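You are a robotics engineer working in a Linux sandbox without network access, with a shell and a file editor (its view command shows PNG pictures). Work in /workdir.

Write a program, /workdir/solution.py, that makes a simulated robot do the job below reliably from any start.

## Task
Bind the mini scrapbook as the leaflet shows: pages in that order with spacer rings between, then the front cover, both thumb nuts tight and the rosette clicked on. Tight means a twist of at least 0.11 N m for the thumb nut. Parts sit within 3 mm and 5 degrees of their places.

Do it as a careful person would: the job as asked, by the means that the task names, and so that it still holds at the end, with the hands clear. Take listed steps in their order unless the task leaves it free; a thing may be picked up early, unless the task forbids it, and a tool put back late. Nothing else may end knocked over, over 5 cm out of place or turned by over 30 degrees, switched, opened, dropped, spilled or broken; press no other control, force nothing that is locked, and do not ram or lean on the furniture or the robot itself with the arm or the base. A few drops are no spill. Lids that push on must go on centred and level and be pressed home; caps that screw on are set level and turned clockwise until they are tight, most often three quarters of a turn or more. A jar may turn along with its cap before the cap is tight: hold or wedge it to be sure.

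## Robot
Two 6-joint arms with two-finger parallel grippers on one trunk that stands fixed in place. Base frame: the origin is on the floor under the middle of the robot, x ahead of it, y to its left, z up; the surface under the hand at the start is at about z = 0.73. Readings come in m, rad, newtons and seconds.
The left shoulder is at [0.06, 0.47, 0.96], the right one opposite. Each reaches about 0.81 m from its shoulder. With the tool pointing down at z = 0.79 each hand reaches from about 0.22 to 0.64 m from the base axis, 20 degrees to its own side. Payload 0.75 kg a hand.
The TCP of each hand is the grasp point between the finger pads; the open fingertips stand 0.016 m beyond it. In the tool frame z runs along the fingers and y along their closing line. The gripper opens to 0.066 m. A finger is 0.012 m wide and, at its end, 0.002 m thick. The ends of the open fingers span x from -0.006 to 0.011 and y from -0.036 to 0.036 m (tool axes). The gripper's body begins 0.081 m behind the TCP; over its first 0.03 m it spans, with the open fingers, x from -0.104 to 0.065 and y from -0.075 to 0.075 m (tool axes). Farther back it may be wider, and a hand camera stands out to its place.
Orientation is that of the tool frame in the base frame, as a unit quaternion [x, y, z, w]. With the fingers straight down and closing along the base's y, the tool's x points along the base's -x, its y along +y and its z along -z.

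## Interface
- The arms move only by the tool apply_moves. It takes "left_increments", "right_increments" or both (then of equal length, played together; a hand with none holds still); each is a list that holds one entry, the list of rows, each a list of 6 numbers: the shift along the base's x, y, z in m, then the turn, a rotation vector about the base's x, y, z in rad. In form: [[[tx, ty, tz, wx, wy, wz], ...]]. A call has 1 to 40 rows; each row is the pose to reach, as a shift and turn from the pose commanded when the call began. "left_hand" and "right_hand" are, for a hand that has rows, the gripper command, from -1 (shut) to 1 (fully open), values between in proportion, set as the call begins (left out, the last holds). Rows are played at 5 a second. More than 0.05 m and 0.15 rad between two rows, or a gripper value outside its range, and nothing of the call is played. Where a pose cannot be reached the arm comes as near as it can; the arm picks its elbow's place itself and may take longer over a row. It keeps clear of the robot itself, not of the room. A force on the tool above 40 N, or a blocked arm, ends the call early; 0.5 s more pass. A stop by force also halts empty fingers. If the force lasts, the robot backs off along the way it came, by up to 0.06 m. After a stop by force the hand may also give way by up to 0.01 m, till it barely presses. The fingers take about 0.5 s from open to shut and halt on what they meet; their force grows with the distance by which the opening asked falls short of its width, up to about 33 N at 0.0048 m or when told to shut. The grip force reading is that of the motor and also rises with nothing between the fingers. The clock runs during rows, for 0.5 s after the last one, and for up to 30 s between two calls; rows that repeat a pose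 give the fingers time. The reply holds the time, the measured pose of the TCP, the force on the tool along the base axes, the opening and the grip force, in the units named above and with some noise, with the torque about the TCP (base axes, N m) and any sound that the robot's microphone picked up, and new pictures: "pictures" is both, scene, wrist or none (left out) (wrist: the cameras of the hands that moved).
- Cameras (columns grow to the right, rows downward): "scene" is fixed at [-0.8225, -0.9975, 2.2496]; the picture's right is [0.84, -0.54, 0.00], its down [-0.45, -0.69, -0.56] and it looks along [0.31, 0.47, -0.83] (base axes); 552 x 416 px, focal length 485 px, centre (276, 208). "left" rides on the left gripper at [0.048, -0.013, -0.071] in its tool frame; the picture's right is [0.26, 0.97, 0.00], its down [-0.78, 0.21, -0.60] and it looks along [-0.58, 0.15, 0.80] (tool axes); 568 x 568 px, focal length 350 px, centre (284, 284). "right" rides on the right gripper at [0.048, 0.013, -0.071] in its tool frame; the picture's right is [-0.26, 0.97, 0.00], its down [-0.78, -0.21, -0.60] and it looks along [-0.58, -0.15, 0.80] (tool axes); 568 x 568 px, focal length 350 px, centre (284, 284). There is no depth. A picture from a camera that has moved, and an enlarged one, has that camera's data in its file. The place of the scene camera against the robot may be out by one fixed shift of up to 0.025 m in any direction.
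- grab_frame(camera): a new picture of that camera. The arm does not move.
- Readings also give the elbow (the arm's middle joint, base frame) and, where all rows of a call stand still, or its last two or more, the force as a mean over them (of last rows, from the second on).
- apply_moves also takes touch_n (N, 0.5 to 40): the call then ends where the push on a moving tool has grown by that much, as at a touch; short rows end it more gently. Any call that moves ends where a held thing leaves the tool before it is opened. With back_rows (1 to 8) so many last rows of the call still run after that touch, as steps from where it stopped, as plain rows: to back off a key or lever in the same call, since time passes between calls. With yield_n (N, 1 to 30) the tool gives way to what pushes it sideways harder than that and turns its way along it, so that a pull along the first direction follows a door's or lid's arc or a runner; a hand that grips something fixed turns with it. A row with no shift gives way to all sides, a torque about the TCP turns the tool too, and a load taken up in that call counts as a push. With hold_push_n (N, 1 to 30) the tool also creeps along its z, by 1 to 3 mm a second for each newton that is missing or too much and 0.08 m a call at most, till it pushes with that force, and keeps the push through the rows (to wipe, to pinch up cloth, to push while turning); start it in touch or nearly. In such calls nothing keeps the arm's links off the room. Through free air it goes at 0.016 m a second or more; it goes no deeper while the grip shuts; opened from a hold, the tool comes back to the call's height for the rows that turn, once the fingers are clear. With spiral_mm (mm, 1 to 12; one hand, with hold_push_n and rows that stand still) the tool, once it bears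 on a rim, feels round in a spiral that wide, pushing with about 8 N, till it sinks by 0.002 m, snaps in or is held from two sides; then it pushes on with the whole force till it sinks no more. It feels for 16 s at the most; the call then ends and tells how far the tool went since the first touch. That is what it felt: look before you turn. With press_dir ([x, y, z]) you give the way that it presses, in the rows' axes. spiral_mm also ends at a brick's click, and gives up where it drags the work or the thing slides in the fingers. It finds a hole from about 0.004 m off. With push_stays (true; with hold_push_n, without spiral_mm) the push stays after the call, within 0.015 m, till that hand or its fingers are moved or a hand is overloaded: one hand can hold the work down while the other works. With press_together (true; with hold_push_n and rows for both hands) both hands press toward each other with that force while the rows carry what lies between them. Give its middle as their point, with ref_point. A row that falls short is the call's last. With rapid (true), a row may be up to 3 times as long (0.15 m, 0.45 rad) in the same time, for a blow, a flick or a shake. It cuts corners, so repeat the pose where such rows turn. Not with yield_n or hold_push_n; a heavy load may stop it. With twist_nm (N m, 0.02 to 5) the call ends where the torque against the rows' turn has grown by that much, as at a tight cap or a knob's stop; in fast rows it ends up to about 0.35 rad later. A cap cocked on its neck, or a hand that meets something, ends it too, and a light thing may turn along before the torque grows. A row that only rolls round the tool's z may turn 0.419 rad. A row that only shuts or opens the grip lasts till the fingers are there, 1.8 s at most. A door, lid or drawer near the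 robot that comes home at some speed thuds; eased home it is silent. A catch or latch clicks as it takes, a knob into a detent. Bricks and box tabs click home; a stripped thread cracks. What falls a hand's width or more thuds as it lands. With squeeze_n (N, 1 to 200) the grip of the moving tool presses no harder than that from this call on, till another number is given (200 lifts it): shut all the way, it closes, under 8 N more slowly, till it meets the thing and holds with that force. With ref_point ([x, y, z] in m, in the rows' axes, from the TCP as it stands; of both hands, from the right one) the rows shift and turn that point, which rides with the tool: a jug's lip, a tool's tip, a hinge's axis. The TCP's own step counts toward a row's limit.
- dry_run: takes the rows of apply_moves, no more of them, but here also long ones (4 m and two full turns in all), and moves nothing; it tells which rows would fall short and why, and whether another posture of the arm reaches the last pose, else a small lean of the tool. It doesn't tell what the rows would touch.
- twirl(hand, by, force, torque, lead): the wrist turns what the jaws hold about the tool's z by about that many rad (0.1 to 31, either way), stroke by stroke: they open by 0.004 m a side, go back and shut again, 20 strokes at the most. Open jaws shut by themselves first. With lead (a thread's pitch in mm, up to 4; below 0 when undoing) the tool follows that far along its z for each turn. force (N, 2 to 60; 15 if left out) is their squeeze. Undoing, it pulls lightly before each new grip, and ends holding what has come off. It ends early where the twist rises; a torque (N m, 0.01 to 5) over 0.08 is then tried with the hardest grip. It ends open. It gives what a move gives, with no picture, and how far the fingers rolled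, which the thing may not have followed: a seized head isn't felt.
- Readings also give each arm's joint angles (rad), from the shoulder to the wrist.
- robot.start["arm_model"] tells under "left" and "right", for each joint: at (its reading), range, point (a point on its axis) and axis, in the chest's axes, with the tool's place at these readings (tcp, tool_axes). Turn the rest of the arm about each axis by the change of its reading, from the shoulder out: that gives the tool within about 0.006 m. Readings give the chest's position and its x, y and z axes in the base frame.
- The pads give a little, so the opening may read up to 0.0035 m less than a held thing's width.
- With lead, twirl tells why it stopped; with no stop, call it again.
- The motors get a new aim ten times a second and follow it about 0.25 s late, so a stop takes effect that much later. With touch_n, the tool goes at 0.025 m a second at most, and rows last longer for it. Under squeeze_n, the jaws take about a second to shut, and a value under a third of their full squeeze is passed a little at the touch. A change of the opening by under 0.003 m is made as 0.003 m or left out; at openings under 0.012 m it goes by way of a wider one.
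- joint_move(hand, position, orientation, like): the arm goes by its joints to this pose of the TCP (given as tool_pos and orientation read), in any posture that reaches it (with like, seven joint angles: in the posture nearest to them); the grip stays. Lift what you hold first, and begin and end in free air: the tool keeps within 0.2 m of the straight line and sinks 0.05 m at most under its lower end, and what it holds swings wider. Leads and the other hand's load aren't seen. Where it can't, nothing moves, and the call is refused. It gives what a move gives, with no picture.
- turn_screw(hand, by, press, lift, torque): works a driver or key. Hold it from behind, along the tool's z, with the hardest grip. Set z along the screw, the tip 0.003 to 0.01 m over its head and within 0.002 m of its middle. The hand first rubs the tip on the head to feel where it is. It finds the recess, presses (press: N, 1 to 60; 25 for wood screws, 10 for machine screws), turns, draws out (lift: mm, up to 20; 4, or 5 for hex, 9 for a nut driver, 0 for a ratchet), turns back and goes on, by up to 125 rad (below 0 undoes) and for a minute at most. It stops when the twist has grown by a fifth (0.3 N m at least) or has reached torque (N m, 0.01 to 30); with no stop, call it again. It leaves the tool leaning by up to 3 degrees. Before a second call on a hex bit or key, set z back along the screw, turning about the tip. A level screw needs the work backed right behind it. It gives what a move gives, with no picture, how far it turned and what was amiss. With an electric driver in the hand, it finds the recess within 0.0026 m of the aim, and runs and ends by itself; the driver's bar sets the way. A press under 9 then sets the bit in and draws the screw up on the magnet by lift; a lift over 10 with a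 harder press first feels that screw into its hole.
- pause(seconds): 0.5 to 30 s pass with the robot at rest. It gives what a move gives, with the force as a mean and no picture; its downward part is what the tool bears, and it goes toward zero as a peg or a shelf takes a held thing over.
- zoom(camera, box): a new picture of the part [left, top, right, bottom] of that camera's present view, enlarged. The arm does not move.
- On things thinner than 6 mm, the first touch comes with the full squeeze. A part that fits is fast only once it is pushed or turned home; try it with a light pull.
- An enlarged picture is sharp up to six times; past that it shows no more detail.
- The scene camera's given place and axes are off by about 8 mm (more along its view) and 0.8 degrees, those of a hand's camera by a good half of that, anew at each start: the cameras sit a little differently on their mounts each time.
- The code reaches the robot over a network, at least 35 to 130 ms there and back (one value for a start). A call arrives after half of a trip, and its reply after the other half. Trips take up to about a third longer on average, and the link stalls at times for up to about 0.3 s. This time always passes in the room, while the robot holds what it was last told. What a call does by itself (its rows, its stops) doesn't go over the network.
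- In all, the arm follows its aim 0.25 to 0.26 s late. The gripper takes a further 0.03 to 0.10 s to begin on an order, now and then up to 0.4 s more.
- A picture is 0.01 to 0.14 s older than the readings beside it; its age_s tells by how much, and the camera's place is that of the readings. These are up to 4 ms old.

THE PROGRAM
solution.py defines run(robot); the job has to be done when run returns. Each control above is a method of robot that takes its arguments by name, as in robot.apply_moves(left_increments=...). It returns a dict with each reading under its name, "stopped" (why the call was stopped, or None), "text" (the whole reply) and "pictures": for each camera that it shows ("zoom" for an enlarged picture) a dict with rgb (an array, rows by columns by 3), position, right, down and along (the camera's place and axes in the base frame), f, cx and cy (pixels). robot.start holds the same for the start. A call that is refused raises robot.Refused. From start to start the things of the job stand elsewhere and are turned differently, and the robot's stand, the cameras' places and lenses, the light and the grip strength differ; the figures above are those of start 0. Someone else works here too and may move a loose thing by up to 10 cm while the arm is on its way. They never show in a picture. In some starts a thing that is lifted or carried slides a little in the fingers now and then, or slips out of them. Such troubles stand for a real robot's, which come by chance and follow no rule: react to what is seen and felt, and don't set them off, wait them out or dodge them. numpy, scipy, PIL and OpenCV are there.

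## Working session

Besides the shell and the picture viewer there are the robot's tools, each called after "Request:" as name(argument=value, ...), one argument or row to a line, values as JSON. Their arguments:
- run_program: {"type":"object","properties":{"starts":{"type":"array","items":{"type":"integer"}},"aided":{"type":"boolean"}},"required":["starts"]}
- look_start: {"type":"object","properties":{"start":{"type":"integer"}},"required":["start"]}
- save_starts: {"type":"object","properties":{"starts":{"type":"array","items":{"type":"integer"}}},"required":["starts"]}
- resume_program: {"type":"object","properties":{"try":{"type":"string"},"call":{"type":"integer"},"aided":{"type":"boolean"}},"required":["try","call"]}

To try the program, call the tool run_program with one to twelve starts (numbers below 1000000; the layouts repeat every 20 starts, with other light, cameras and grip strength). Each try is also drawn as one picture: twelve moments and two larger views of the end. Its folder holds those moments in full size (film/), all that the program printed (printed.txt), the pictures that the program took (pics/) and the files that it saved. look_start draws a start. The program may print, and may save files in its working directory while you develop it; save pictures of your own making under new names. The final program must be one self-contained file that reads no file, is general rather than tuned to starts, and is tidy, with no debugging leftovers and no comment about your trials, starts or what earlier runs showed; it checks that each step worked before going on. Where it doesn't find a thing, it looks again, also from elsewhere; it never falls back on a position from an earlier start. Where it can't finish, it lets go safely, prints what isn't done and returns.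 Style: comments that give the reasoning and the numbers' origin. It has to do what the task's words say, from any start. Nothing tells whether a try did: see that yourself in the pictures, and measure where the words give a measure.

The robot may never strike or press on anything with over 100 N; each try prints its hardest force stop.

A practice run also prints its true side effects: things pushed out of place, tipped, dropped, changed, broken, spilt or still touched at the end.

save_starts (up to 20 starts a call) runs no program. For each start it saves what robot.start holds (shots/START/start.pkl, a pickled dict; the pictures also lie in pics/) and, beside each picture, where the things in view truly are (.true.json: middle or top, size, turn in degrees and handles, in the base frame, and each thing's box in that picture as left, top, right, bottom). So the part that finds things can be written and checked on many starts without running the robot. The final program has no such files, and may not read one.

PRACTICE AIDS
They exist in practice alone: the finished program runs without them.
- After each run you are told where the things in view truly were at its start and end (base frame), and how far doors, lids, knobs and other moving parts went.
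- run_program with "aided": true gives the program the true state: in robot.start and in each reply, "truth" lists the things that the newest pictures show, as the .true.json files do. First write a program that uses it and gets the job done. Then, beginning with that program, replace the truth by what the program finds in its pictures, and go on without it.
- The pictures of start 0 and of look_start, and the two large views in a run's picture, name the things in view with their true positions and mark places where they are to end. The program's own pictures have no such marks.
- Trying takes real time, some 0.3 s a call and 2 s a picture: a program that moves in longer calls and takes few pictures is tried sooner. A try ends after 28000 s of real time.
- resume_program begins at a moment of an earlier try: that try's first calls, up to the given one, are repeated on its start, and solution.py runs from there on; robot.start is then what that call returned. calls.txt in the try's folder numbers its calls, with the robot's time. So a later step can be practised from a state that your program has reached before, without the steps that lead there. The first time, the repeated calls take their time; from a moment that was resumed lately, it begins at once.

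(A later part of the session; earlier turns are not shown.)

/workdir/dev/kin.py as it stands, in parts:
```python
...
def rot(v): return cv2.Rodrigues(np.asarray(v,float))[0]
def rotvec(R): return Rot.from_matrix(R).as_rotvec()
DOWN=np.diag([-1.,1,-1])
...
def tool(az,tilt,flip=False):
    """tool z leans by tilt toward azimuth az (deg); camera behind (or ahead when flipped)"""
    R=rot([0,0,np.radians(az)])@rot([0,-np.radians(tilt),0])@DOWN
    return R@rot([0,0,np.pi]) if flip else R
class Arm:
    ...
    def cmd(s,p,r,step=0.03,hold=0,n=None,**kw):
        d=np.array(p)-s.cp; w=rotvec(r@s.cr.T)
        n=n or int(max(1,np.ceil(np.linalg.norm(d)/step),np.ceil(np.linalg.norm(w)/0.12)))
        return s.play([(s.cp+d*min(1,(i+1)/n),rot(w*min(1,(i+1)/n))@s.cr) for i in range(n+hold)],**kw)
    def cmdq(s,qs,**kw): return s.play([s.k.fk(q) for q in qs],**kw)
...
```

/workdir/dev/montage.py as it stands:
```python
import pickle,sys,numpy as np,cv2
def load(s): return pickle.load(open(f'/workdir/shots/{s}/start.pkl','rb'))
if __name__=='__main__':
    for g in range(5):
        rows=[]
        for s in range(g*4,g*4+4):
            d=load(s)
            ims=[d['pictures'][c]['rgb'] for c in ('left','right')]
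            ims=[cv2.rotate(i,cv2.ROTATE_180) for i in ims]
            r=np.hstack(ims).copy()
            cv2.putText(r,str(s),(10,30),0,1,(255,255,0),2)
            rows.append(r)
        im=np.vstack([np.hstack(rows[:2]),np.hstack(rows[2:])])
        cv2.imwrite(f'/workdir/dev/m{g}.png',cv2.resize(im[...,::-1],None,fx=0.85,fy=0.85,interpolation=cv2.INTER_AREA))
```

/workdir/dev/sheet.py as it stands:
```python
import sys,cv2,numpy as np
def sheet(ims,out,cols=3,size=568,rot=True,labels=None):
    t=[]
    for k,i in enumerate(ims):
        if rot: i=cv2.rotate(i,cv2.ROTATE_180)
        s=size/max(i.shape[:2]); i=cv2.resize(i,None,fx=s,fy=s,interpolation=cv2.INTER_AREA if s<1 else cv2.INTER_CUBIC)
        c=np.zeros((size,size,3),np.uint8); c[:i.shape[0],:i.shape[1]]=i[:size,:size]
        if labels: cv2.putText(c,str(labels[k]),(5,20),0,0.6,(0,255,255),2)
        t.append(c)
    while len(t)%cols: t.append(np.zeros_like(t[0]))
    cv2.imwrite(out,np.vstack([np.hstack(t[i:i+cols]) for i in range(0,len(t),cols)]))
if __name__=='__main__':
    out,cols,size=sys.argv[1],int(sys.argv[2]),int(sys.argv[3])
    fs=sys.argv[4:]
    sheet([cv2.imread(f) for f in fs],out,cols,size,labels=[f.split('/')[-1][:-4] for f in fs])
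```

View /workdir/dev/a.png

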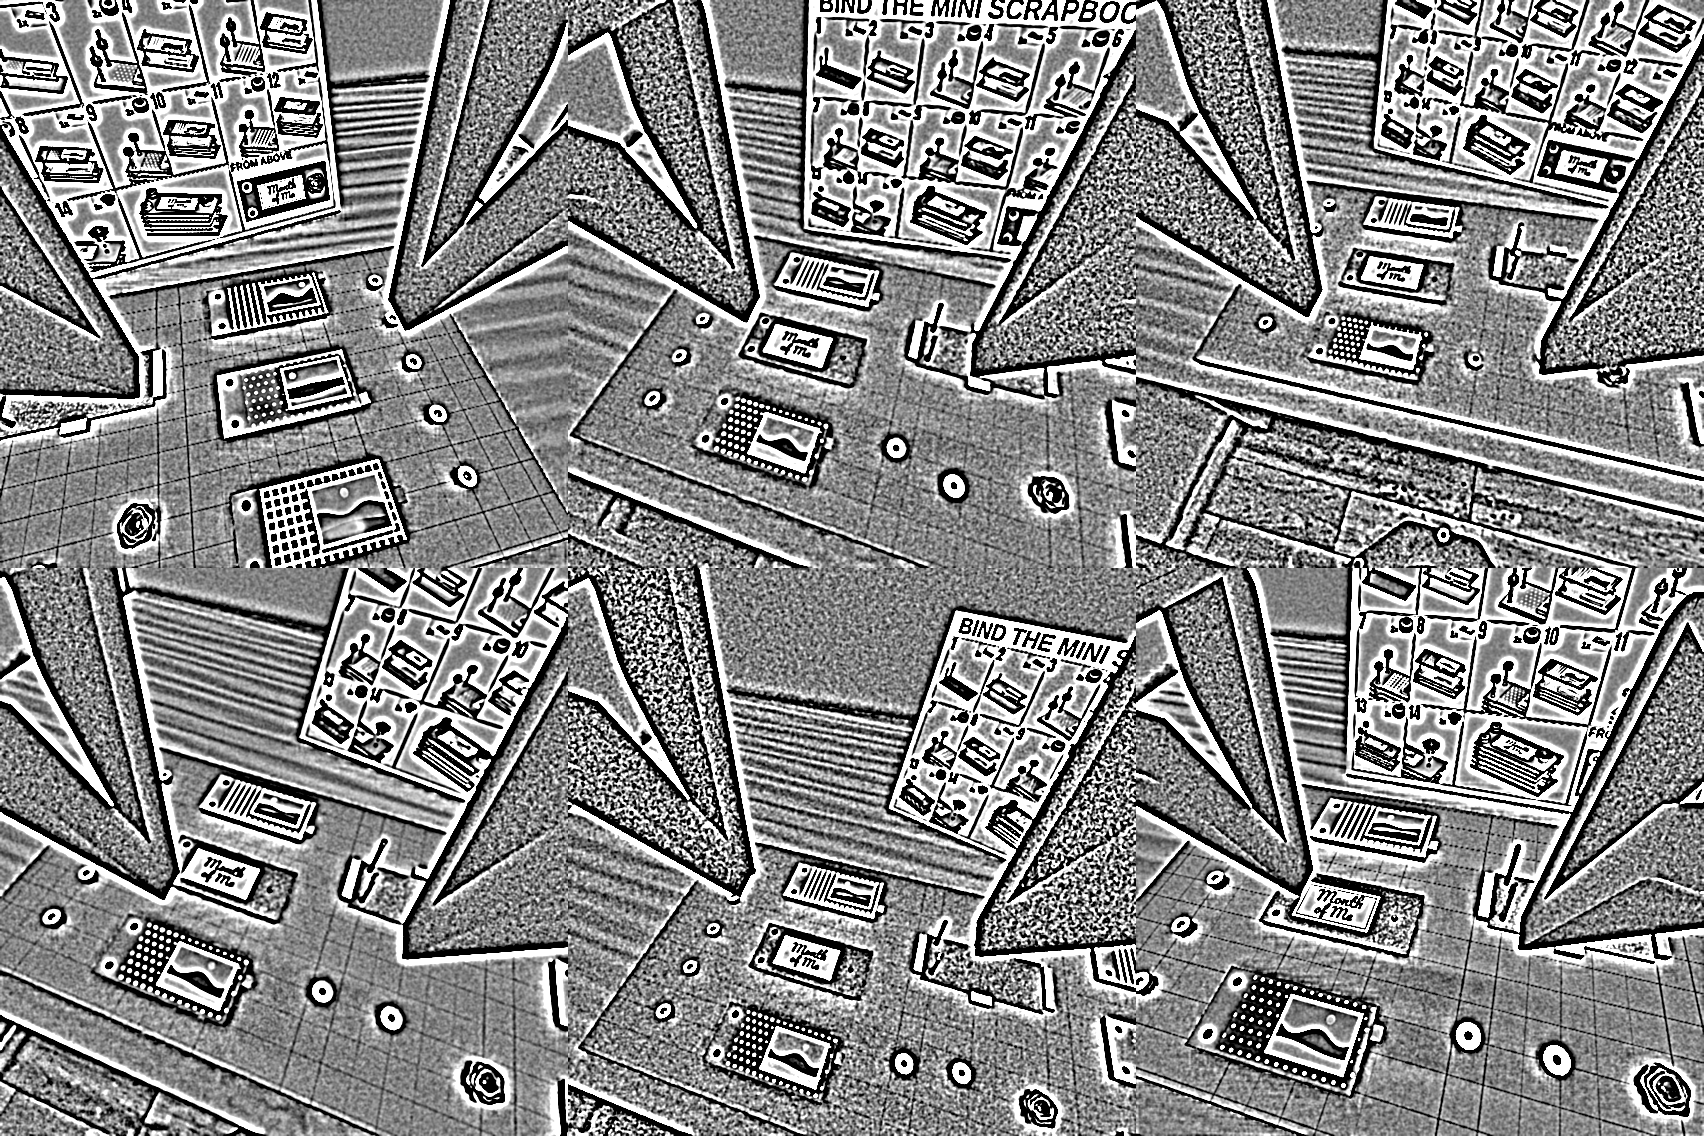

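```bash
cd /workdir
cat > dev/t1.py <<'E'
import sys; sys.path.insert(0,'/workdir/dev')
from kin import *
from montage import load
BOARD={0:(.433,-.02),10:(.433,-.07),15:(.483,-.02),18:(.433,.03)}
for s in (1,4,8,11,17,19): BOARD[s]=(.383,-.07)
for s in (2,3,5,7,12,13,14): BOARD[s]=(.383,-.02)
for s in (6,9,16): BOARD[s]=(.483,-.07)
if __name__=='__main__':
  names={(0,-2):'pink',(-1,-2):'green',(1,-2):'purple',(1,2):'yellow',(-1,2):'blue',(0,2):'teal'}
  acc={}
  for s in range(20):
    d=load(s)
    for c in ('left','right'):
        im=d['pictures'][c]['rgb'].astype(float); T=json.load(open(f'shots/{s}/pics/000_{c}.true.json'))['things']
        px=im[20:280,150:420].reshape(-1,3); px=px[px.sum(1)>170]
        ch=np.log(px[:,[0,2]]/px[:,[1]].clip(1)+1e-3); H,xe,ye=np.histogram2d(ch[:,0],ch[:,1],bins=50,range=[[-.5,.5],[-.5,.5]])
        H=cv2.GaussianBlur(H,(0,0),1); i,j=np.unravel_index(H.argmax(),H.shape); m=np.abs(ch-[xe[i]+.01,ye[j]+.01]).max(1)<.04
        mat=np.median(px[m],0); acc.setdefault('mat',[]).append(np.r_[np.log(mat[[0,2]]/mat[1]),mat[1]])
        for t in T:
            if 'box' not in t: continue
            l,tp,r,b=t['box']
            if min(l,tp)<2 or max(r,b)>565: continue
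            n=t['name']
            if n in('photo page','front cover'):
                n=names[(round((t['centre'][0]-BOARD[s][0])*10),round((t['centre'][1]-BOARD[s][1])*10))]; l=int(r-(r-l)*.22)
            elif n not in('spacer ring','thumb nut','snap rosette'): continue
            p=im[tp:b,l:r].reshape(-1,3); p=p[p.sum(1)>120]
            if len(p)<50: continue
            q=np.log((p+1)/mat); ch=q[:,[0,2]]-q[:,[1]]; k=np.linalg.norm(ch,axis=1); sel=k>np.percentile(k,70)
            acc.setdefault(n,[]).append(np.r_[np.median(ch[sel],0),np.exp(np.median(q[sel,1]))])
  for n,v in acc.items(): v=np.array(v); print(n,len(v),np.median(v,0),np.percentile(v,5,0),np.percentile(v,95,0))
E
python3 dev/t1.py
```

```text
mat 40 [ -0.025   0.077 117.5  ] [-0.0664  0.0428 92.    ] [  0.0112   0.1322 138.3   ]
spacer ring 152 [ 0.1855 -0.2913  1.1053] [ 0.1669 -0.3329  0.9213] [ 0.2255 -0.2714  1.3195]
yellow 20 [ 0.1908 -0.803   1.4362] [ 0.1619 -0.832   1.3382] [ 0.2087 -0.7144  1.5737]
blue 14 [-0.2865  0.2805  0.8319] [-0.3132  0.2661  0.7854] [-0.2758  0.2926  0.8965]
teal 20 [-0.3866 -0.0616  0.9035] [-0.4076 -0.0746  0.8436] [-0.3401 -0.0561  0.991 ]
thumb nut 30 [ 0.2413 -0.7684  1.1902] [ 0.0494 -0.8042  0.8128] [ 0.2552 -0.3997  1.7951]
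snap rosette 7 [ 0.6898 -0.0111  0.3884] [ 0.6646 -0.0273  0.3435] [ 0.7566 -0.0013  0.4191]
pink 16 [0.4215 0.0367 1.0492] [0.3933 0.0288 0.8705] [0.4326 0.0497 1.1446]
purple 20 [0.2688 0.3656 0.8639] [0.2544 0.3464 0.8052] [0.2792 0.386  0.9201]
green 4 [-0.2815 -0.4051  0.8993] [-0.2845 -0.4124  0.8228] [-0.2792 -0.4031  0.9859]
```

```bash
cd /workdir; cat dev/kin.py > solution.py; cat >> solution.py <<'E'
def run(robot):
    L,R=Arm(robot,'left'),Arm(robot,'right')
    T=robot.start['truth']; T=T if isinstance(T,list) else T['things']
    c=[t for t in T if t['name']=='front cover'][0]['centre']; B=np.array([c[0],c[1]-0.19,0])
    log=[]
    def shot(a,zoom=None):
        rep=a.rep; d=dict(side=a.side,q=a.q.copy(),qc=a.qc.copy(),p=a.p,r=a.r,f=a.f,pic=rep['pictures'][a.side],t=rep['time_s'])
        if zoom: d['zoom']=robot.zoom(camera=a.side,box=zoom)['pictures']['zoom']
        log.append(d)
    rng=np.random.default_rng(0)
    def visit(a,x,y,z,daz=0,tilt=0,zoom=None):
        p=B+[x,y,z]; sh=a.k.pt[1]; az=np.degrees(np.arctan2(p[1]-sh[1],p[0]-sh[0]))+daz
        while np.linalg.norm(p-0.2*tool(az,tilt)[:,2]-sh)>0.592: tilt+=2
        if np.linalg.norm(a.cp[:2]-p[:2])>0.05:
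            a.cmd(np.r_[a.cp[:2],max(a.cp[2],0.88)],a.cr); a.cmd(np.r_[p[:2],max(p[2],0.88)],tool(az,tilt))
        a.cmd(p,tool(az,tilt),pictures='wrist',hold=2); shot(a,zoom)
    L.cmd([0.3,0.35,0.97],DOWN)
    Z=[174,150,394,370]
    for a,s in ((R,-1),(L,1)):
        for x,y,z,daz,tilt in [(-.06,.2,.95,-30*-s*1,0),(0,.2,.9,0,0),(-.03,.1,.92,0,0),(-.1,.2,.84,0,0),(-.1,.2,.83,-45*-s,0),(0,.2,.83,45*-s,0),(0.08,.2,.83,0,10),(-.1,.32,.81,0,0),(0,.32,.81,30,15),(.08,.32,.81,-30,0),(0.0,.27,.88,0,20)]:
            visit(a,x,s*y,z,daz,tilt,Z if z<.85 else None)
        for x,y,z,daz,tilt in [(-.08,0,.82,0,0),(-.08,-.05,.82,20,10),(-.02,0,.92,0,0),(0.03,0.03,.87,0,0),(0.03,0.03,.87,30,20),(0.03,0.03,.87,-30,20),(0.02,0.03,.86,0,30)]:
            visit(a,x,y,z,daz,tilt,Z if z<.9 else None)
        if a is R:
            visit(a,0.02,0.02,.885,0,20)
            q0=a.qc.copy(); sg=np.array([1,1,-1,1,1,1.])
            for v in list(np.arange(0,.02,.002))+list(np.arange(.02,-.02,-.002))+list(np.arange(-.02,0,.002)):
                a.cmdq([q0+v*sg],pictures='wrist'); shot(a)
            a.cmd(np.r_[a.cp[:2],0.95],a.cr); a.cmd([0.3,-0.35,0.97],DOWN)
    pickle.dump(dict(log=log,B=B,start={k:v for k,v in robot.start.items()}),open('log.pkl','wb'))
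E
```

```text
(no output)
```

Request:
run_program(
  starts=[0,10,6],
  aided=true,
)

```text
start 0: the program ran to its end; ended at 175 s after 156 calls; force stops 0; side effects: none; picture: runs/005_start0/film.png
truly, at the start (base frame, m): photo page middle [0.433, -0.22, 0.759], turned -90.0 degrees; spacer ring middle [0.333, 0.3, 0.757], turned -90.0 degrees; spacer ring middle [0.333, -0.34, 0.757], turned -90.0 degrees; photo page middle [0.533, 0.17, 0.759], turned -90.0 degrees; spacer ring middle [0.383, 0.3, 0.757], turned -90.0 degrees; spacer ring middle [0.383, -0.34, 0.757], turned -90.0 degrees; photo page middle [0.333, -0.22, 0.759], turned -90.0 degrees; spacer ring middle [0.433, -0.34, 0.757], turned -90.0 degrees; photo page middle [0.333, 0.17, 0.759], turned -90.0 degrees; spacer ring middle [0.483, -0.34, 0.757], turned -90.0 degrees; photo page middle [0.533, -0.22, 0.759], turned -90.0 degrees; spacer ring middle [0.533, -0.34, 0.757], turned -90.0 degrees; front cover middle [0.433, 0.17, 0.758], turned -90.0 degrees; thumb nut middle [0.358, 0.045, 0.753], turned 90.0 degrees; thumb nut middle [0.34, -0.013, 0.753], turned 114.0 degrees; snap rosette middle [0.358, -0.082, 0.757], turned 90.0 degrees
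truly, at the end (base frame, m): photo page middle [0.433, -0.22, 0.759], turned -90.0 degrees; spacer ring middle [0.333, -0.34, 0.757], turned -90.0 degrees; photo page middle [0.533, 0.17, 0.759], turned -90.0 degrees; spacer ring middle [0.383, -0.34, 0.757], turned -90.0 degrees; photo page middle [0.333, -0.22, 0.759], turned -90.0 degrees; spacer ring middle [0.433, -0.34, 0.757], turned -90.0 degrees; photo page middle [0.333, 0.17, 0.759], turned -90.0 degrees; spacer ring middle [0.483, -0.34, 0.757], turned -90.0 degrees; photo page middle [0.533, -0.22, 0.759], turned -90.0 degrees; spacer ring middle [0.533, -0.34, 0.757], turned -90.0 degrees; front cover middle [0.433, 0.17, 0.758], turned -90.0 degrees; snap rosette middle [0.358, -0.082, 0.757], turned 90.0 degrees; back cover middle [0.478, -0.025, 0.778], turned -90.0 degrees; binding board middle [0.433, -0.02, 0.744], turned -90.0 degrees; mini scrapbook leaflet middle [0.743, -0.128, 0.863], turned -82.0 degrees

start 10: the program ran to its end; ended at 179 s after 156 calls; force stops 0; side effects: none; picture: runs/005_start10/film.png
truly, at the start (base frame, m): photo page middle [0.433, -0.269, 0.759], turned -90.0 degrees; spacer ring middle [0.333, 0.25, 0.757], turned -90.0 degrees; spacer ring middle [0.333, -0.39, 0.757], turned -90.0 degrees; photo page middle [0.533, 0.121, 0.759], turned -90.0 degrees; spacer ring middle [0.383, 0.25, 0.757], turned -90.0 degrees; spacer ring middle [0.383, -0.39, 0.757], turned -90.0 degrees; photo page middle [0.333, -0.269, 0.759], turned -90.0 degrees; spacer ring middle [0.433, 0.25, 0.757], turned -90.0 degrees; spacer ring middle [0.433, -0.39, 0.757], turned -90.0 degrees; photo page middle [0.333, 0.121, 0.759], turned -90.0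 degrees; spacer ring middle [0.483, -0.39, 0.757], turned -90.0 degrees; photo page middle [0.533, -0.269, 0.759], turned -90.0 degrees; spacer ring middle [0.533, -0.39, 0.757], turned -90.0 degrees; front cover middle [0.433, 0.12, 0.758], turned -90.0 degrees; thumb nut middle [0.358, -0.005, 0.753], turned 90.0 degrees; thumb nut middle [0.358, -0.065, 0.753], turned 90.0 degrees
truly, at the end (base frame, m): photo page middle [0.433, -0.269, 0.759], turned -90.0 degrees; spacer ring middle [0.333, -0.39, 0.757], turned -90.0 degrees; spacer ring middle [0.383, -0.39, 0.757], turned -90.0 degrees; photo page middle [0.333, -0.269, 0.759], turned -90.0 degrees; spacer ring middle [0.433, -0.39, 0.757], turned -90.0 degrees; photo page middle [0.333, 0.121, 0.759], turned -90.0 degrees; spacer ring middle [0.483, -0.39, 0.757], turned -90.0 degrees; photo page middle [0.533, -0.269, 0.759], turned -90.0 degrees; spacer ring middle [0.533, -0.39, 0.757], turned -90.0 degrees; front cover middle [0.433, 0.12, 0.758], turned -90.0 degrees; snap rosette middle [0.358, -0.132, 0.757], turned 90.0 degrees; back cover middle [0.478, -0.075, 0.778], turned -90.0 degrees; binding board middle [0.433, -0.07, 0.744], turned -90.0 degrees; mini scrapbook leaflet middle [0.723, -0.011, 0.863], turned -91.0 degrees

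start 6: the program ran to its end; ended at 174 s after 158 calls; force stops 0; side effects: none; picture: runs/005_start6/film.png
truly, at the start (base frame, m): photo page middle [0.483, -0.27, 0.759], turned -90.0 degrees; spacer ring middle [0.383, 0.25, 0.757], turned -90.0 degrees; spacer ring middle [0.383, -0.39, 0.757], turned -90.0 degrees; photo page middle [0.583, 0.12, 0.759], turned -90.0 degrees; spacer ring middle [0.433, -0.39, 0.757], turned -90.0 degrees; photo page middle [0.383, -0.27, 0.759], turned -90.0 degrees; spacer ring middle [0.483, -0.39, 0.757], turned -90.0 degrees; photo page middle [0.383, 0.12, 0.759], turned -90.0 degrees; spacer ring middle [0.533, 0.25, 0.757], turned -90.0 degrees; spacer ring middle [0.533, -0.39, 0.757], turned -90.0 degrees; photo page middle [0.583, -0.27, 0.759], turned -90.0 degrees; spacer ring middle [0.583, 0.25, 0.757], turned -90.0 degrees; spacer ring middle [0.583, -0.39, 0.757], turned -90.0 degrees; front cover middle [0.483, 0.12, 0.758], turned -90.0 degrees; thumb nut middle [0.391, 0.008, 0.753], turned 1.0 degrees; thumb nut middle [0.408, -0.065, 0.753], turned 90.0 degrees
truly, at the end (base frame, m): photo page middle [0.483, -0.27, 0.759], turned -90.0 degrees; spacer ring middle [0.383, -0.39, 0.757], turned -90.0 degrees; photo page middle [0.583, 0.12, 0.759], turned -90.0 degrees; spacer ring middle [0.433, -0.39, 0.757], turned -90.0 degrees; photo page middle [0.383, -0.27, 0.759], turned -90.0 degrees; spacer ring middle [0.483, -0.39, 0.757], turned -90.0 degrees; photo page middle [0.383, 0.12, 0.759], turned -90.0 degrees; spacer ring middle [0.533, -0.39, 0.757], turned -90.0 degrees; photo page middle [0.583, -0.27, 0.759], turned -90.0 degrees; spacer ring middle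 [0.583, -0.39, 0.757], turned -90.0 degrees; front cover middle [0.483, 0.12, 0.758], turned -90.0 degrees; snap rosette middle [0.408, -0.132, 0.757], turned 90.0 degrees; back cover middle [0.528, -0.075, 0.778], turned -90.0 degrees; binding board middle [0.483, -0.07, 0.744], turned -90.0 degrees; mini scrapbook leaflet middle [0.808, 0.015, 0.863], turned -100.0 degrees
```

```bash
cd /workdir; ls runs; du -sh runs; df -h . | tail -1
```

```text
002_start1
003_start0
004_start0
005_start0
005_start10
005_start6
490M	runs
/dev/vda        252G  1.9G   80G   3% /
```

```bash
cd /workdir; cat > dev/v0.py <<'E'
import sys; sys.path.insert(0,'/workdir/dev')
from kin import *
from scipy.optimize import minimize
CH=dict(mat=(0,0),wood=(.19,-.29),yellow=(.19,-.8),blue=(-.29,.28),teal=(-.39,-.06),pink=(.42,.04),purple=(.27,.37),green=(-.28,-.41),red=(.69,-.01))
def T4(R,t): T=np.eye(4); T[:3,:3]=R; T[:3,3]=t; return T
def inv(T): return T4(T[:3,:3].T,-T[:3,:3].T@T[:3,3])
def tr(T,P): return P@T[:3,:3].T+T[:3,3]
def camT(pic):
    U,_,V=np.linalg.svd(np.array([pic['right'],pic['down'],pic['along']]).T); return T4(U@V,pic['position'])
def proj(pic,Pc): return Pc[...,:2]/Pc[...,2:]*pic['f']+[pic['cx']-.5,pic['cy']-.5]
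def samp(img,uv):
    sh=uv.shape[:-1]; m=uv.reshape(-1,2).astype(np.float32); n=len(m); pad=(-n)%1000
    m=np.vstack([m,np.zeros((pad,2),np.float32)]).reshape(-1,1000,2)
    o=cv2.remap(img,m,None,cv2.INTER_LINEAR,borderMode=cv2.BORDER_CONSTANT)
    return o.reshape(-1,*img.shape[2:])[:n].reshape(*sh,*img.shape[2:])
def matcol(im):
    px=im[::2,::2].reshape(-1,3).astype(float); px=px[px.sum(1)>170]
    ch=np.log((px[:,[0,2]]+1)/(px[:,[1]]+1)); H,xe,ye=np.histogram2d(ch[:,0],ch[:,1],bins=25,range=[[-.17,.08],[.02,.27]])
    H=cv2.GaussianBlur(H,(0,0),1); i,j=np.unravel_index(H.argmax(),H.shape); m=np.abs(ch-[xe[i],ye[j]]).max(1)<.03
    return np.median(px[m],0)
PAGES=dict(pink=(0,-.2),green=(-.1,-.2),purple=(.1,-.2),yellow=(.1,.19),blue=(-.1,.19),teal=(0,.19))
def ortho(pic,T,z,x0,x1,y0,y1,res,img=None):
    X,Y=np.meshgrid(np.arange(x1,x0,-res),np.arange(y1,y0,-res),indexing='ij')
    Pc=tr(inv(T),np.stack([X,Y,np.full_like(X,z)],-1)); uv=proj(pic,Pc); uv[Pc[...,2]<0.01]=-9
    return cv2.remap(pic['rgb'] if img is None else img,uv.astype(np.float32),None,cv2.INTER_CUBIC)
def coarse(pic,T):
    im=cv2.GaussianBlur(pic['rgb'].astype(np.float32),(0,0),1); mat=matcol(pic['rgb'])
    q=np.log((im+1)/mat).astype(np.float32); ch=q[...,[0,2]]-q[...,[1]]; ok=(q.max(2)>-0.75)
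    X,Y=np.meshgrid(np.arange(-.15,.151,.003),np.arange(-.385,.386,.003)); P=np.c_[X.ravel(),Y.ravel(),np.full(X.size,.748)]
    pts={}
    for n,(x,y) in list(PAGES.items())+[('back',(.045,-.005))]:
        m=(np.abs(P[:,0]-x)<.029)&(np.abs(P[:,1]-y)<.066)
        if n=='back': pts['teal']=np.vstack([pts['teal'],P[m]+[0,0,.003]]); continue
        m&=~((np.abs(P[:,0]-x)<.022)&(np.abs(P[:,1]-y+(.025 if n!='teal' else 0))<.033))
        pts[n]=P[m]+[0,0,.01]
    pts['wood']=np.array([[x+a,y+b,.759] for x in np.arange(-.1,.11,.05) for y in(-.32,.32) for a in np.arange(-.006,.0061,.002) for b in np.arange(-.006,.0061,.002)])
    S={}
    for n in pts:
        c=np.array(CH[n]); a=ch@c/(c@c); d=np.linalg.norm(ch-a[...,None]*c,axis=-1)
        S[n]=(((a>.45)&(a<1.5)&(d<.09)&ok)).astype(np.float32)
    S['dark']=(~ok).astype(np.float32)
    piv=T[:3,3]
    def pose(x): return T4(rot(x[3:]*.03)@T[:3,:3],T[:3,3]+x[:3]*.006)
    x=np.zeros(6)
    for sg in (16,8,4,2):
        B={n:cv2.GaussianBlur(S[n]+.4*S['dark'],(0,0),sg) for n in pts}
        def f(x):
            Ti=inv(pose(x)); c=0
            for n in pts:
                Pc=tr(Ti,pts[n]); uv=proj(pic,Pc); ins=(Pc[:,2]>.02)&(uv.min(1)>0)&(uv.max(1)<567)
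                c+=np.where(ins,samp(B[n],uv),.4).sum()
            return -c+3*x@x
        x=minimize(f,x,method='Powell',options=dict(xtol=1e-2,ftol=1e-4)).x
    return pose(x)
if __name__=='__main__':
    D=pickle.load(open('runs/005_start0/log.pkl','rb')); ims=[]
    for i in (0,1,13,14):
        d=D['log'][i]; T=camT(d['pic']); T[:3,3]-=D['B']; T2=coarse(d['pic'],T)
        print(i,(T2[:3,3]-T[:3,3])*1000,np.degrees(rotvec(T2[:3,:3]@T[:3,:3].T)))
        g=np.log(d['pic']['rgb'].astype(np.float32).sum(2)+10); h=cv2.GaussianBlur(g,(0,0),0.8)-cv2.GaussianBlur(g,(0,0),3)
        im=np.clip(d['pic']['rgb']+h[...,None]*2000,0,255).astype(np.uint8)
        ims.append(ortho(d['pic'],T2,.748,-.17,.17,-.4,.4,.0008,im))
    cv2.imwrite('dev/a.png',np.vstack([np.hstack(ims[:2]),np.hstack(ims[2:])])[...,::-1])
E
python3 dev/v0.py
```

```text
0 [ 1.823  -2.3718 -8.8608] [-0.0725 -0.7658  1.6935]
1 [ 5.0552 -4.2706 -8.0079] [ 0.7502 -0.6861  2.0086]
13 [-0.2979 -1.5494 -0.5733] [-0.3301 -0.9411  1.8102]
14 [ 1.4684 -1.7738 10.8183] [-1.5924 -0.0207  0.6369]
```

View /workdir/dev/a.png

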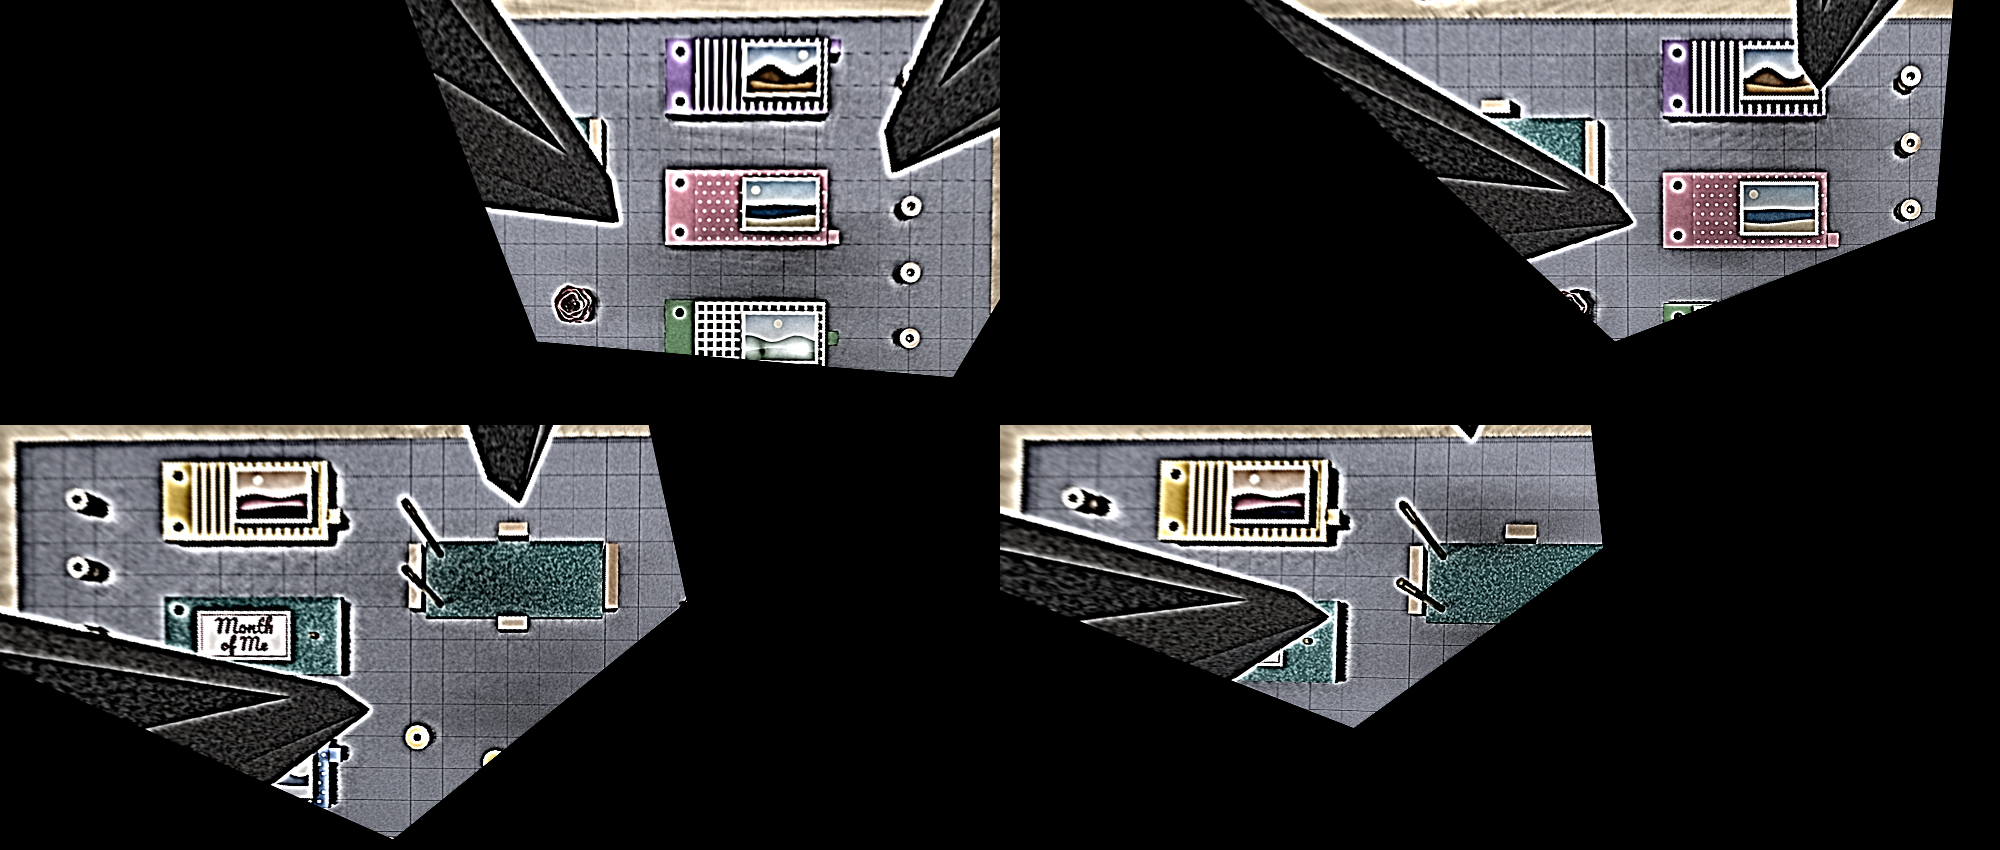

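```bash
cd /workdir; cat > dev/v1.py <<'E'
from v0 import *
from scipy.ndimage import gaussian_filter1d
EX,EY,EZ=np.eye(3)
def wvec(c):
    v=np.exp([CH[c][0],0,CH[c][1]]); v/=v.max(); w=v-v.mean(); return w/(w@w)
W={c:wvec(c) for c in CH if c!='mat'}; W['lum']=np.ones(3)/3*1.5; W['grid']=np.ones(3)/3
def seg(a,b,out,step):
    a,b=np.array(a,float),np.array(b,float); n=max(1,int(round(np.linalg.norm(b-a)/step))); t=(np.arange(n)+.5)/n
    return a+t[:,None]*(b-a),np.tile((b-a)/n,(n,1)),np.tile(np.array(out,float),(n,1))
def circ(c,r,n=24):
    a=(np.arange(n)+.5)*2*np.pi/n; u=np.c_[np.cos(a),np.sin(a),0*a]
    return np.array(c)+r*u,np.cross(EZ,u)*r*2*np.pi/n,u
G0=dict(pw=29,py1=67,py0=-57,pz0=755,pz1=758,hx=19,hy=56,hr=3.25,cy=67.5,chy=56.5,rr=7.5,rz0=754,rz1=760,rh=3,bz1=751,postr=2.5,gx=0,gy=0,gsx=25,gsy=25,
        sbx0=31,sbx1=40,sby=11,eby0=69.5,eby1=78.5,ebx=25,blz=758,bx=155,by=390,px=19,py=56.5,bw=29,bl=67.5,lx=19,ly0=-27,ly1=40,ox=0,oy=0)
def model(G):
    """list of (name,cls,P,D,N,visfn)"""
    g={k:v/1000 for k,v in G.items()}; M=[]; solids=[]
    def box(name,cls,lo,hi,step=.006):
        lo,hi=np.array(lo),np.array(hi); solids.append((lo,hi)); B=[lo,hi]
        for k in range(3):
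            i,j=(k+1)%3,(k+2)%3
            if k==2: continue
            for si in (0,1):
                for sj in (0,1):
                    a=np.zeros(3);a[i]=B[si][i];a[j]=B[sj][j];b=a.copy();a[k]=lo[k];b[k]=hi[k]
                    n1=np.eye(3)[i]*(2*si-1);n2=np.eye(3)[j]*(2*sj-1); L=b[k]-a[k]
                    n=max(1,int(round(G0L[name[:4]][k]/step))); t=(np.arange(n)+.5)/n; t=.04+.92*t
                    P=a+t[:,None]*(b-a); M.append((name,cls,P,np.tile((b-a)/n*.9,(n,1)),np.tile(n1+n2,(n,1)),np.tile(n1,(n,1)),np.tile(n2,(n,1))))
    def rim(name,cls,c,r,sz,hole=False,n=24):
        P,D,u=circ(c,r,n); z=np.tile(EZ*sz,(len(P),1))
        M.append((name,cls,P,D,u,z,-z) if hole=='top' else (name,cls,P,D,-u,z,-z) if hole else (name,cls,P,D,u+z,u,z))
    G0L={'page':(.058,.124),'back':(.058,.135),'sblk':(.009,.022),'eblk':(.05,.009)}
    for n,(x,y) in PAGES.items():
        y0,y1,hy=(-g['cy'],g['cy'],g['chy']) if n=='teal' else (g['py0'],g['py1'],g['hy'])
        box('page'+n,n,[x-g['pw'],y+y0,g['pz0']],[x+g['pw'],y+y1,g['pz1']])
        for s in(-1,1): rim('hole'+n,'lum',[x+s*g['hx'],y+hy,g['pz1']],g['hr'],1,True,12)
    for x in np.arange(-.1,.11,.05):
        for y in(-.32,.32):
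            rim('ring','wood',[x,y,g['rz1']],g['rr'],1); rim('ringb','wood',[x,y,g['rz0']],g['rr'],-1); rim('ringh','lum',[x,y,g['rz1']],g['rh'],1,True,12)
    c=np.array([.045,-.005,0]); cb=c+[g['ox'],g['oy'],0]
    box('back','teal',cb+[-g['bw'],-g['bl'],.748],cb+[g['bw'],g['bl'],g['bz1']])
    for s in(-1,1):
        a,b=sorted([s*g['sbx0'],s*g['sbx1']]); box('sblk','wood',c+[a,-g['sby'],.748],c+[b,g['sby'],g['blz']])
        a,b=sorted([s*g['eby0'],s*g['eby1']]); box('eblk','wood',c+[-g['ebx'],a,.748],c+[g['ebx'],b,g['blz']])
    def flat(name,cls,a,b,out,step,n=None):
        a,b=np.array(a,float),np.array(b,float); t=(np.arange(n)+.5)/n; z=np.tile(EZ,(n,1))
        M.append((name,cls,a+t[:,None]*(b-a),np.tile((b-a)/n,(n,1)),np.tile(np.array(out,float),(n,1)),z,-z))
    for i in range(-6,7):
        x=g['gx']+i*g['gsx']
        if abs(x)<.152: flat('gridx','grid',[x,-.385,.748],[x,.385,.748],EX,0,60)
    for i in range(-15,16):
        y=g['gy']+i*g['gsy']
        if abs(y)<.387: flat('gridy','grid',[-.15,y,.748],[.15,y,.748],EY,0,24)
    flat('board','wood',[g['bx'],-.38,.748],[g['bx'],.38,.748],-EX,0,60)
    for s in(-1,1): flat('board','wood',[-.15,s*g['by'],.748],[.15,s*g['by'],.748],-s*EY,0,24)
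    return M,solids,g,cb
def samples(G,eye):
    M,solids,g,cb=model(G)
    for s in(-1,1):
        c=cb+[s*g['px'],g['py'],0]; v=c-eye; v[2]=0; d=np.linalg.norm(v); v/=d; u=np.cross(EZ,v)
        for k in(-1,1):
            o=k*u*np.sqrt(1-(g['postr']/d)**2)-v*g['postr']/d
            P,D,N=seg(c+o*g['postr']+[0,0,.754],c+o*g['postr']+[0,0,.794],o,.004); z=np.tile(-v,(len(P),1)); M.append(('post','yellow',P,D,N,z,-z))
    name=np.concatenate([[m[0]]*len(m[2]) for m in M]); cls=np.concatenate([[m[1]]*len(m[2]) for m in M])
    P,D,N,n1,n2=[np.vstack([m[k] for m in M]) for k in range(2,7)]
    v=eye-P; ok=((v*n1).sum(1)>0)!=((v*n2).sum(1)>0)
    for lo,hi in solids:
        m=np.where(cls=='grid',.004,-.0002)[:,None]
        t0,t1=(lo-m-P)/v,(hi+m-P)/v; a,b=np.minimum(t0,t1).max(1),np.maximum(t0,t1).min(1)
        ok&=~((a<b)&(b>1e-3))
    return dict(name=name,cls=cls,P=P,D=D,N=N,ok=ok)
class Img:
    def __init__(s,pic,mat=None):
        s.pic=pic; s.mat=matcol(pic['rgb']) if mat is None else mat; s.n=(pic['rgb']/s.mat).astype(np.float32)
        d=(cv2.GaussianBlur(s.n,(0,0),1.5).max(2)<.42).astype(np.uint8); d=cv2.morphologyEx(d,cv2.MORPH_OPEN,np.ones((21,21)))
        s.fing=cv2.dilate(d,np.ones((11,11))).astype(np.float32)
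def match(I,S,T,rng,use=None):
    Ti=inv(T); Pc=tr(Ti,S['P']); ok=S['ok']&(Pc[:,2]>.03); uv=proj(I.pic,Pc); h,w=I.n.shape[:2]
    ok&=(uv>6).all(1)&(uv<[w-7,h-7]).all(1)
    if use is not None: ok&=use
    ok[ok]&=samp(I.fing,uv[ok])<.01
    idx=np.nonzero(ok)[0]; P=S['P'][idx]; uv=uv[idx]
    t=proj(I.pic,tr(Ti,P+S['D'][idx]/2))-proj(I.pic,tr(Ti,P-S['D'][idx]/2)); n=t[:,::-1]*[1,-1]/np.linalg.norm(t,axis=1)[:,None]
    n*=np.sign(((proj(I.pic,tr(Ti,P+S['N'][idx]*1e-4))-uv)*n).sum(1))[:,None]
    cls=S['cls'][idx]; grid=cls=='grid'; s=np.arange(-rng-4,rng+4.01,.5); k=np.linspace(-.45,.45,9)
    round_=np.char.startswith(S['name'][idx],'hole')|np.char.startswith(S['name'][idx],'ring')
    t=t*np.where(round_,.4,1)[:,None]
    prof=samp(I.n,uv[:,None,None]+s[None,:,None,None]*n[:,None,None]+k[None,None,:,None]*t[:,None,None]).mean(2)
    F=(prof*np.array([W[c] for c in cls])[:,None]).sum(2)
    E=-gaussian_filter1d(F,1.6,axis=1,order=1)*2*3
    lum=prof.mean(2); Eg=gaussian_filter1d(lum,2.4,axis=1,order=2)*4/lum.mean(1,keepdims=True).clip(.2)*60
    chroma=np.abs(prof/lum[...,None].clip(.05)-1).max((1,2)); rough=np.abs(Eg).max(1)
    Eg[(chroma>.1)|(rough>2.5)]=0
    E=np.where(grid[:,None],Eg,E)[:,8:-8]; s=s[8:-8]
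    sc=np.minimum(E,1)*np.exp(-.5*(s/rng*1.3)**2); pk=np.zeros_like(E,bool); pk[:,1:-1]=(E[:,1:-1]>E[:,:-2])&(E[:,1:-1]>=E[:,2:])
    j=np.where(pk,sc,0).argmax(1).clip(1,len(s)-2); r=np.arange(len(j)); e0,e1,e2=E[r,j-1],E[r,j],E[r,j+1]
    off=s[j]+.25*(e0-e2)/(e0-2*e1+e2-1e-9); good=pk[r,j]&(e1>.12)
    return dict(idx=idx[good],uv=(uv+off[:,None]*n)[good],n=n[good],e=e1[good],tried=idx)
def fit(I,G,T,rngs=(14,8,5,3),nogrid=0,prior=(.01,.03)):
    T0=T.copy()
    for it,rng in enumerate(rngs):
        S=samples(G,T[:3,3]); m=match(I,S,T,rng,(S['cls']!='grid') if it<nogrid else None); P=S['P'][m['idx']]
        for k in range(6):
            Pc=tr(inv(T),P); r=((proj(I.pic,Pc)-m['uv'])*m['n']).sum(1)
            g=np.c_[m['n'],-(m['n']*Pc[:,:2]).sum(1)/Pc[:,2]]*(I.pic['f']/Pc[:,2:]); J=np.c_[-g,np.cross(g,Pc)]
            w=np.minimum(m['e'],.6)/.6/(1+(r/(rng*.15*(2 if k<2 else 1)))**2)/.5**2
            d0=inv(T0)@T; x0=np.r_[d0[:3,3],rotvec(d0[:3,:3])]; L=np.diag(1/np.repeat(prior,3)**2)
            H=J.T@(J*w[:,None])+L; x=-np.linalg.solve(H,J.T@(w*r)+L@x0); T=T@T4(rot(x[3:]),x[:3])
    m.update(r=r,S=S,H=H,w=w); return T,m
def draw(I,m,T,sc=1.5):
    im=cv2.resize(I.pic['rgb'],None,fx=sc,fy=sc,interpolation=cv2.INTER_CUBIC); S=m['S']
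    uv=proj(I.pic,tr(inv(T),S['P'])); res=dict(zip(m['idx'],m['r']))
    for i in m['tried']:
        c=(255,0,0) if i not in res else (0,255,0) if abs(res[i])<.7 else (255,255,0)
        cv2.circle(im,tuple(((uv[i]+.5)*sc*16-8).astype(int)),16,c,-1,cv2.LINE_AA,4)
    return im[...,::-1]
if __name__=='__main__':
    D=pickle.load(open('runs/005_start0/log.pkl','rb'))
    for i in (0,1,2,12,13):
        d=D['log'][i]; T=camT(d['pic']); T[:3,3]-=D['B']; T2=coarse(d['pic'],T); I=Img(d['pic'])
        T3,m=fit(I,G0,T2,nogrid=9)
        print(i,(T3[:3,3]-T[:3,3])*1000,np.degrees(rotvec(T3[:3,:3]@T[:3,:3].T)),len(m['r']),np.median(np.abs(m['r'])))
        g=np.log(d['pic']['rgb'].astype(np.float32).sum(2)+10); h=cv2.GaussianBlur(g,(0,0),0.8)-cv2.GaussianBlur(g,(0,0),3); h[(np.abs(h)>.03)|(I.fing>0)]=0
        o=ortho(d['pic'],T3,.748,-.15,.15,-.375,.375,.0005,h); 
        print('   gx',.15-.0005*o.sum(1).reshape(-1,50).sum(0).argmin()-.15,'gy',-.0005*o.sum(0).reshape(-1,50).sum(0).argmin())
E
python3 dev/v1.py
```

```text
0 [ 3.7973 -3.2428 -8.8542] [ 0.3712 -0.3322  1.9449] 364 0.2614207550604106
   gx 0.0 gy -0.0005
1 [ 5.543  -1.9792 -9.1152] [ 0.6809 -0.5932  1.8797] 346 0.2832559099920135
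   gx 0.0 gy -0.0
2 [  4.4277  -0.459  -10.0234] [ 0.7    -0.7182  2.0672] 422 0.3800881884288264
   gx 0.0 gy -0.0005
12 [ 5.4018  4.4071 -8.3397] [ 0.6657 -0.6625  1.5345] 549 0.28108513442401906
   gx -0.0005000000000000004 gy -0.0
13 [ 4.9779  1.1431 -9.1895] [ 0.5695 -0.5408  2.1812] 394 0.3884036901927853
   gx 0.0 gy -0.0
```

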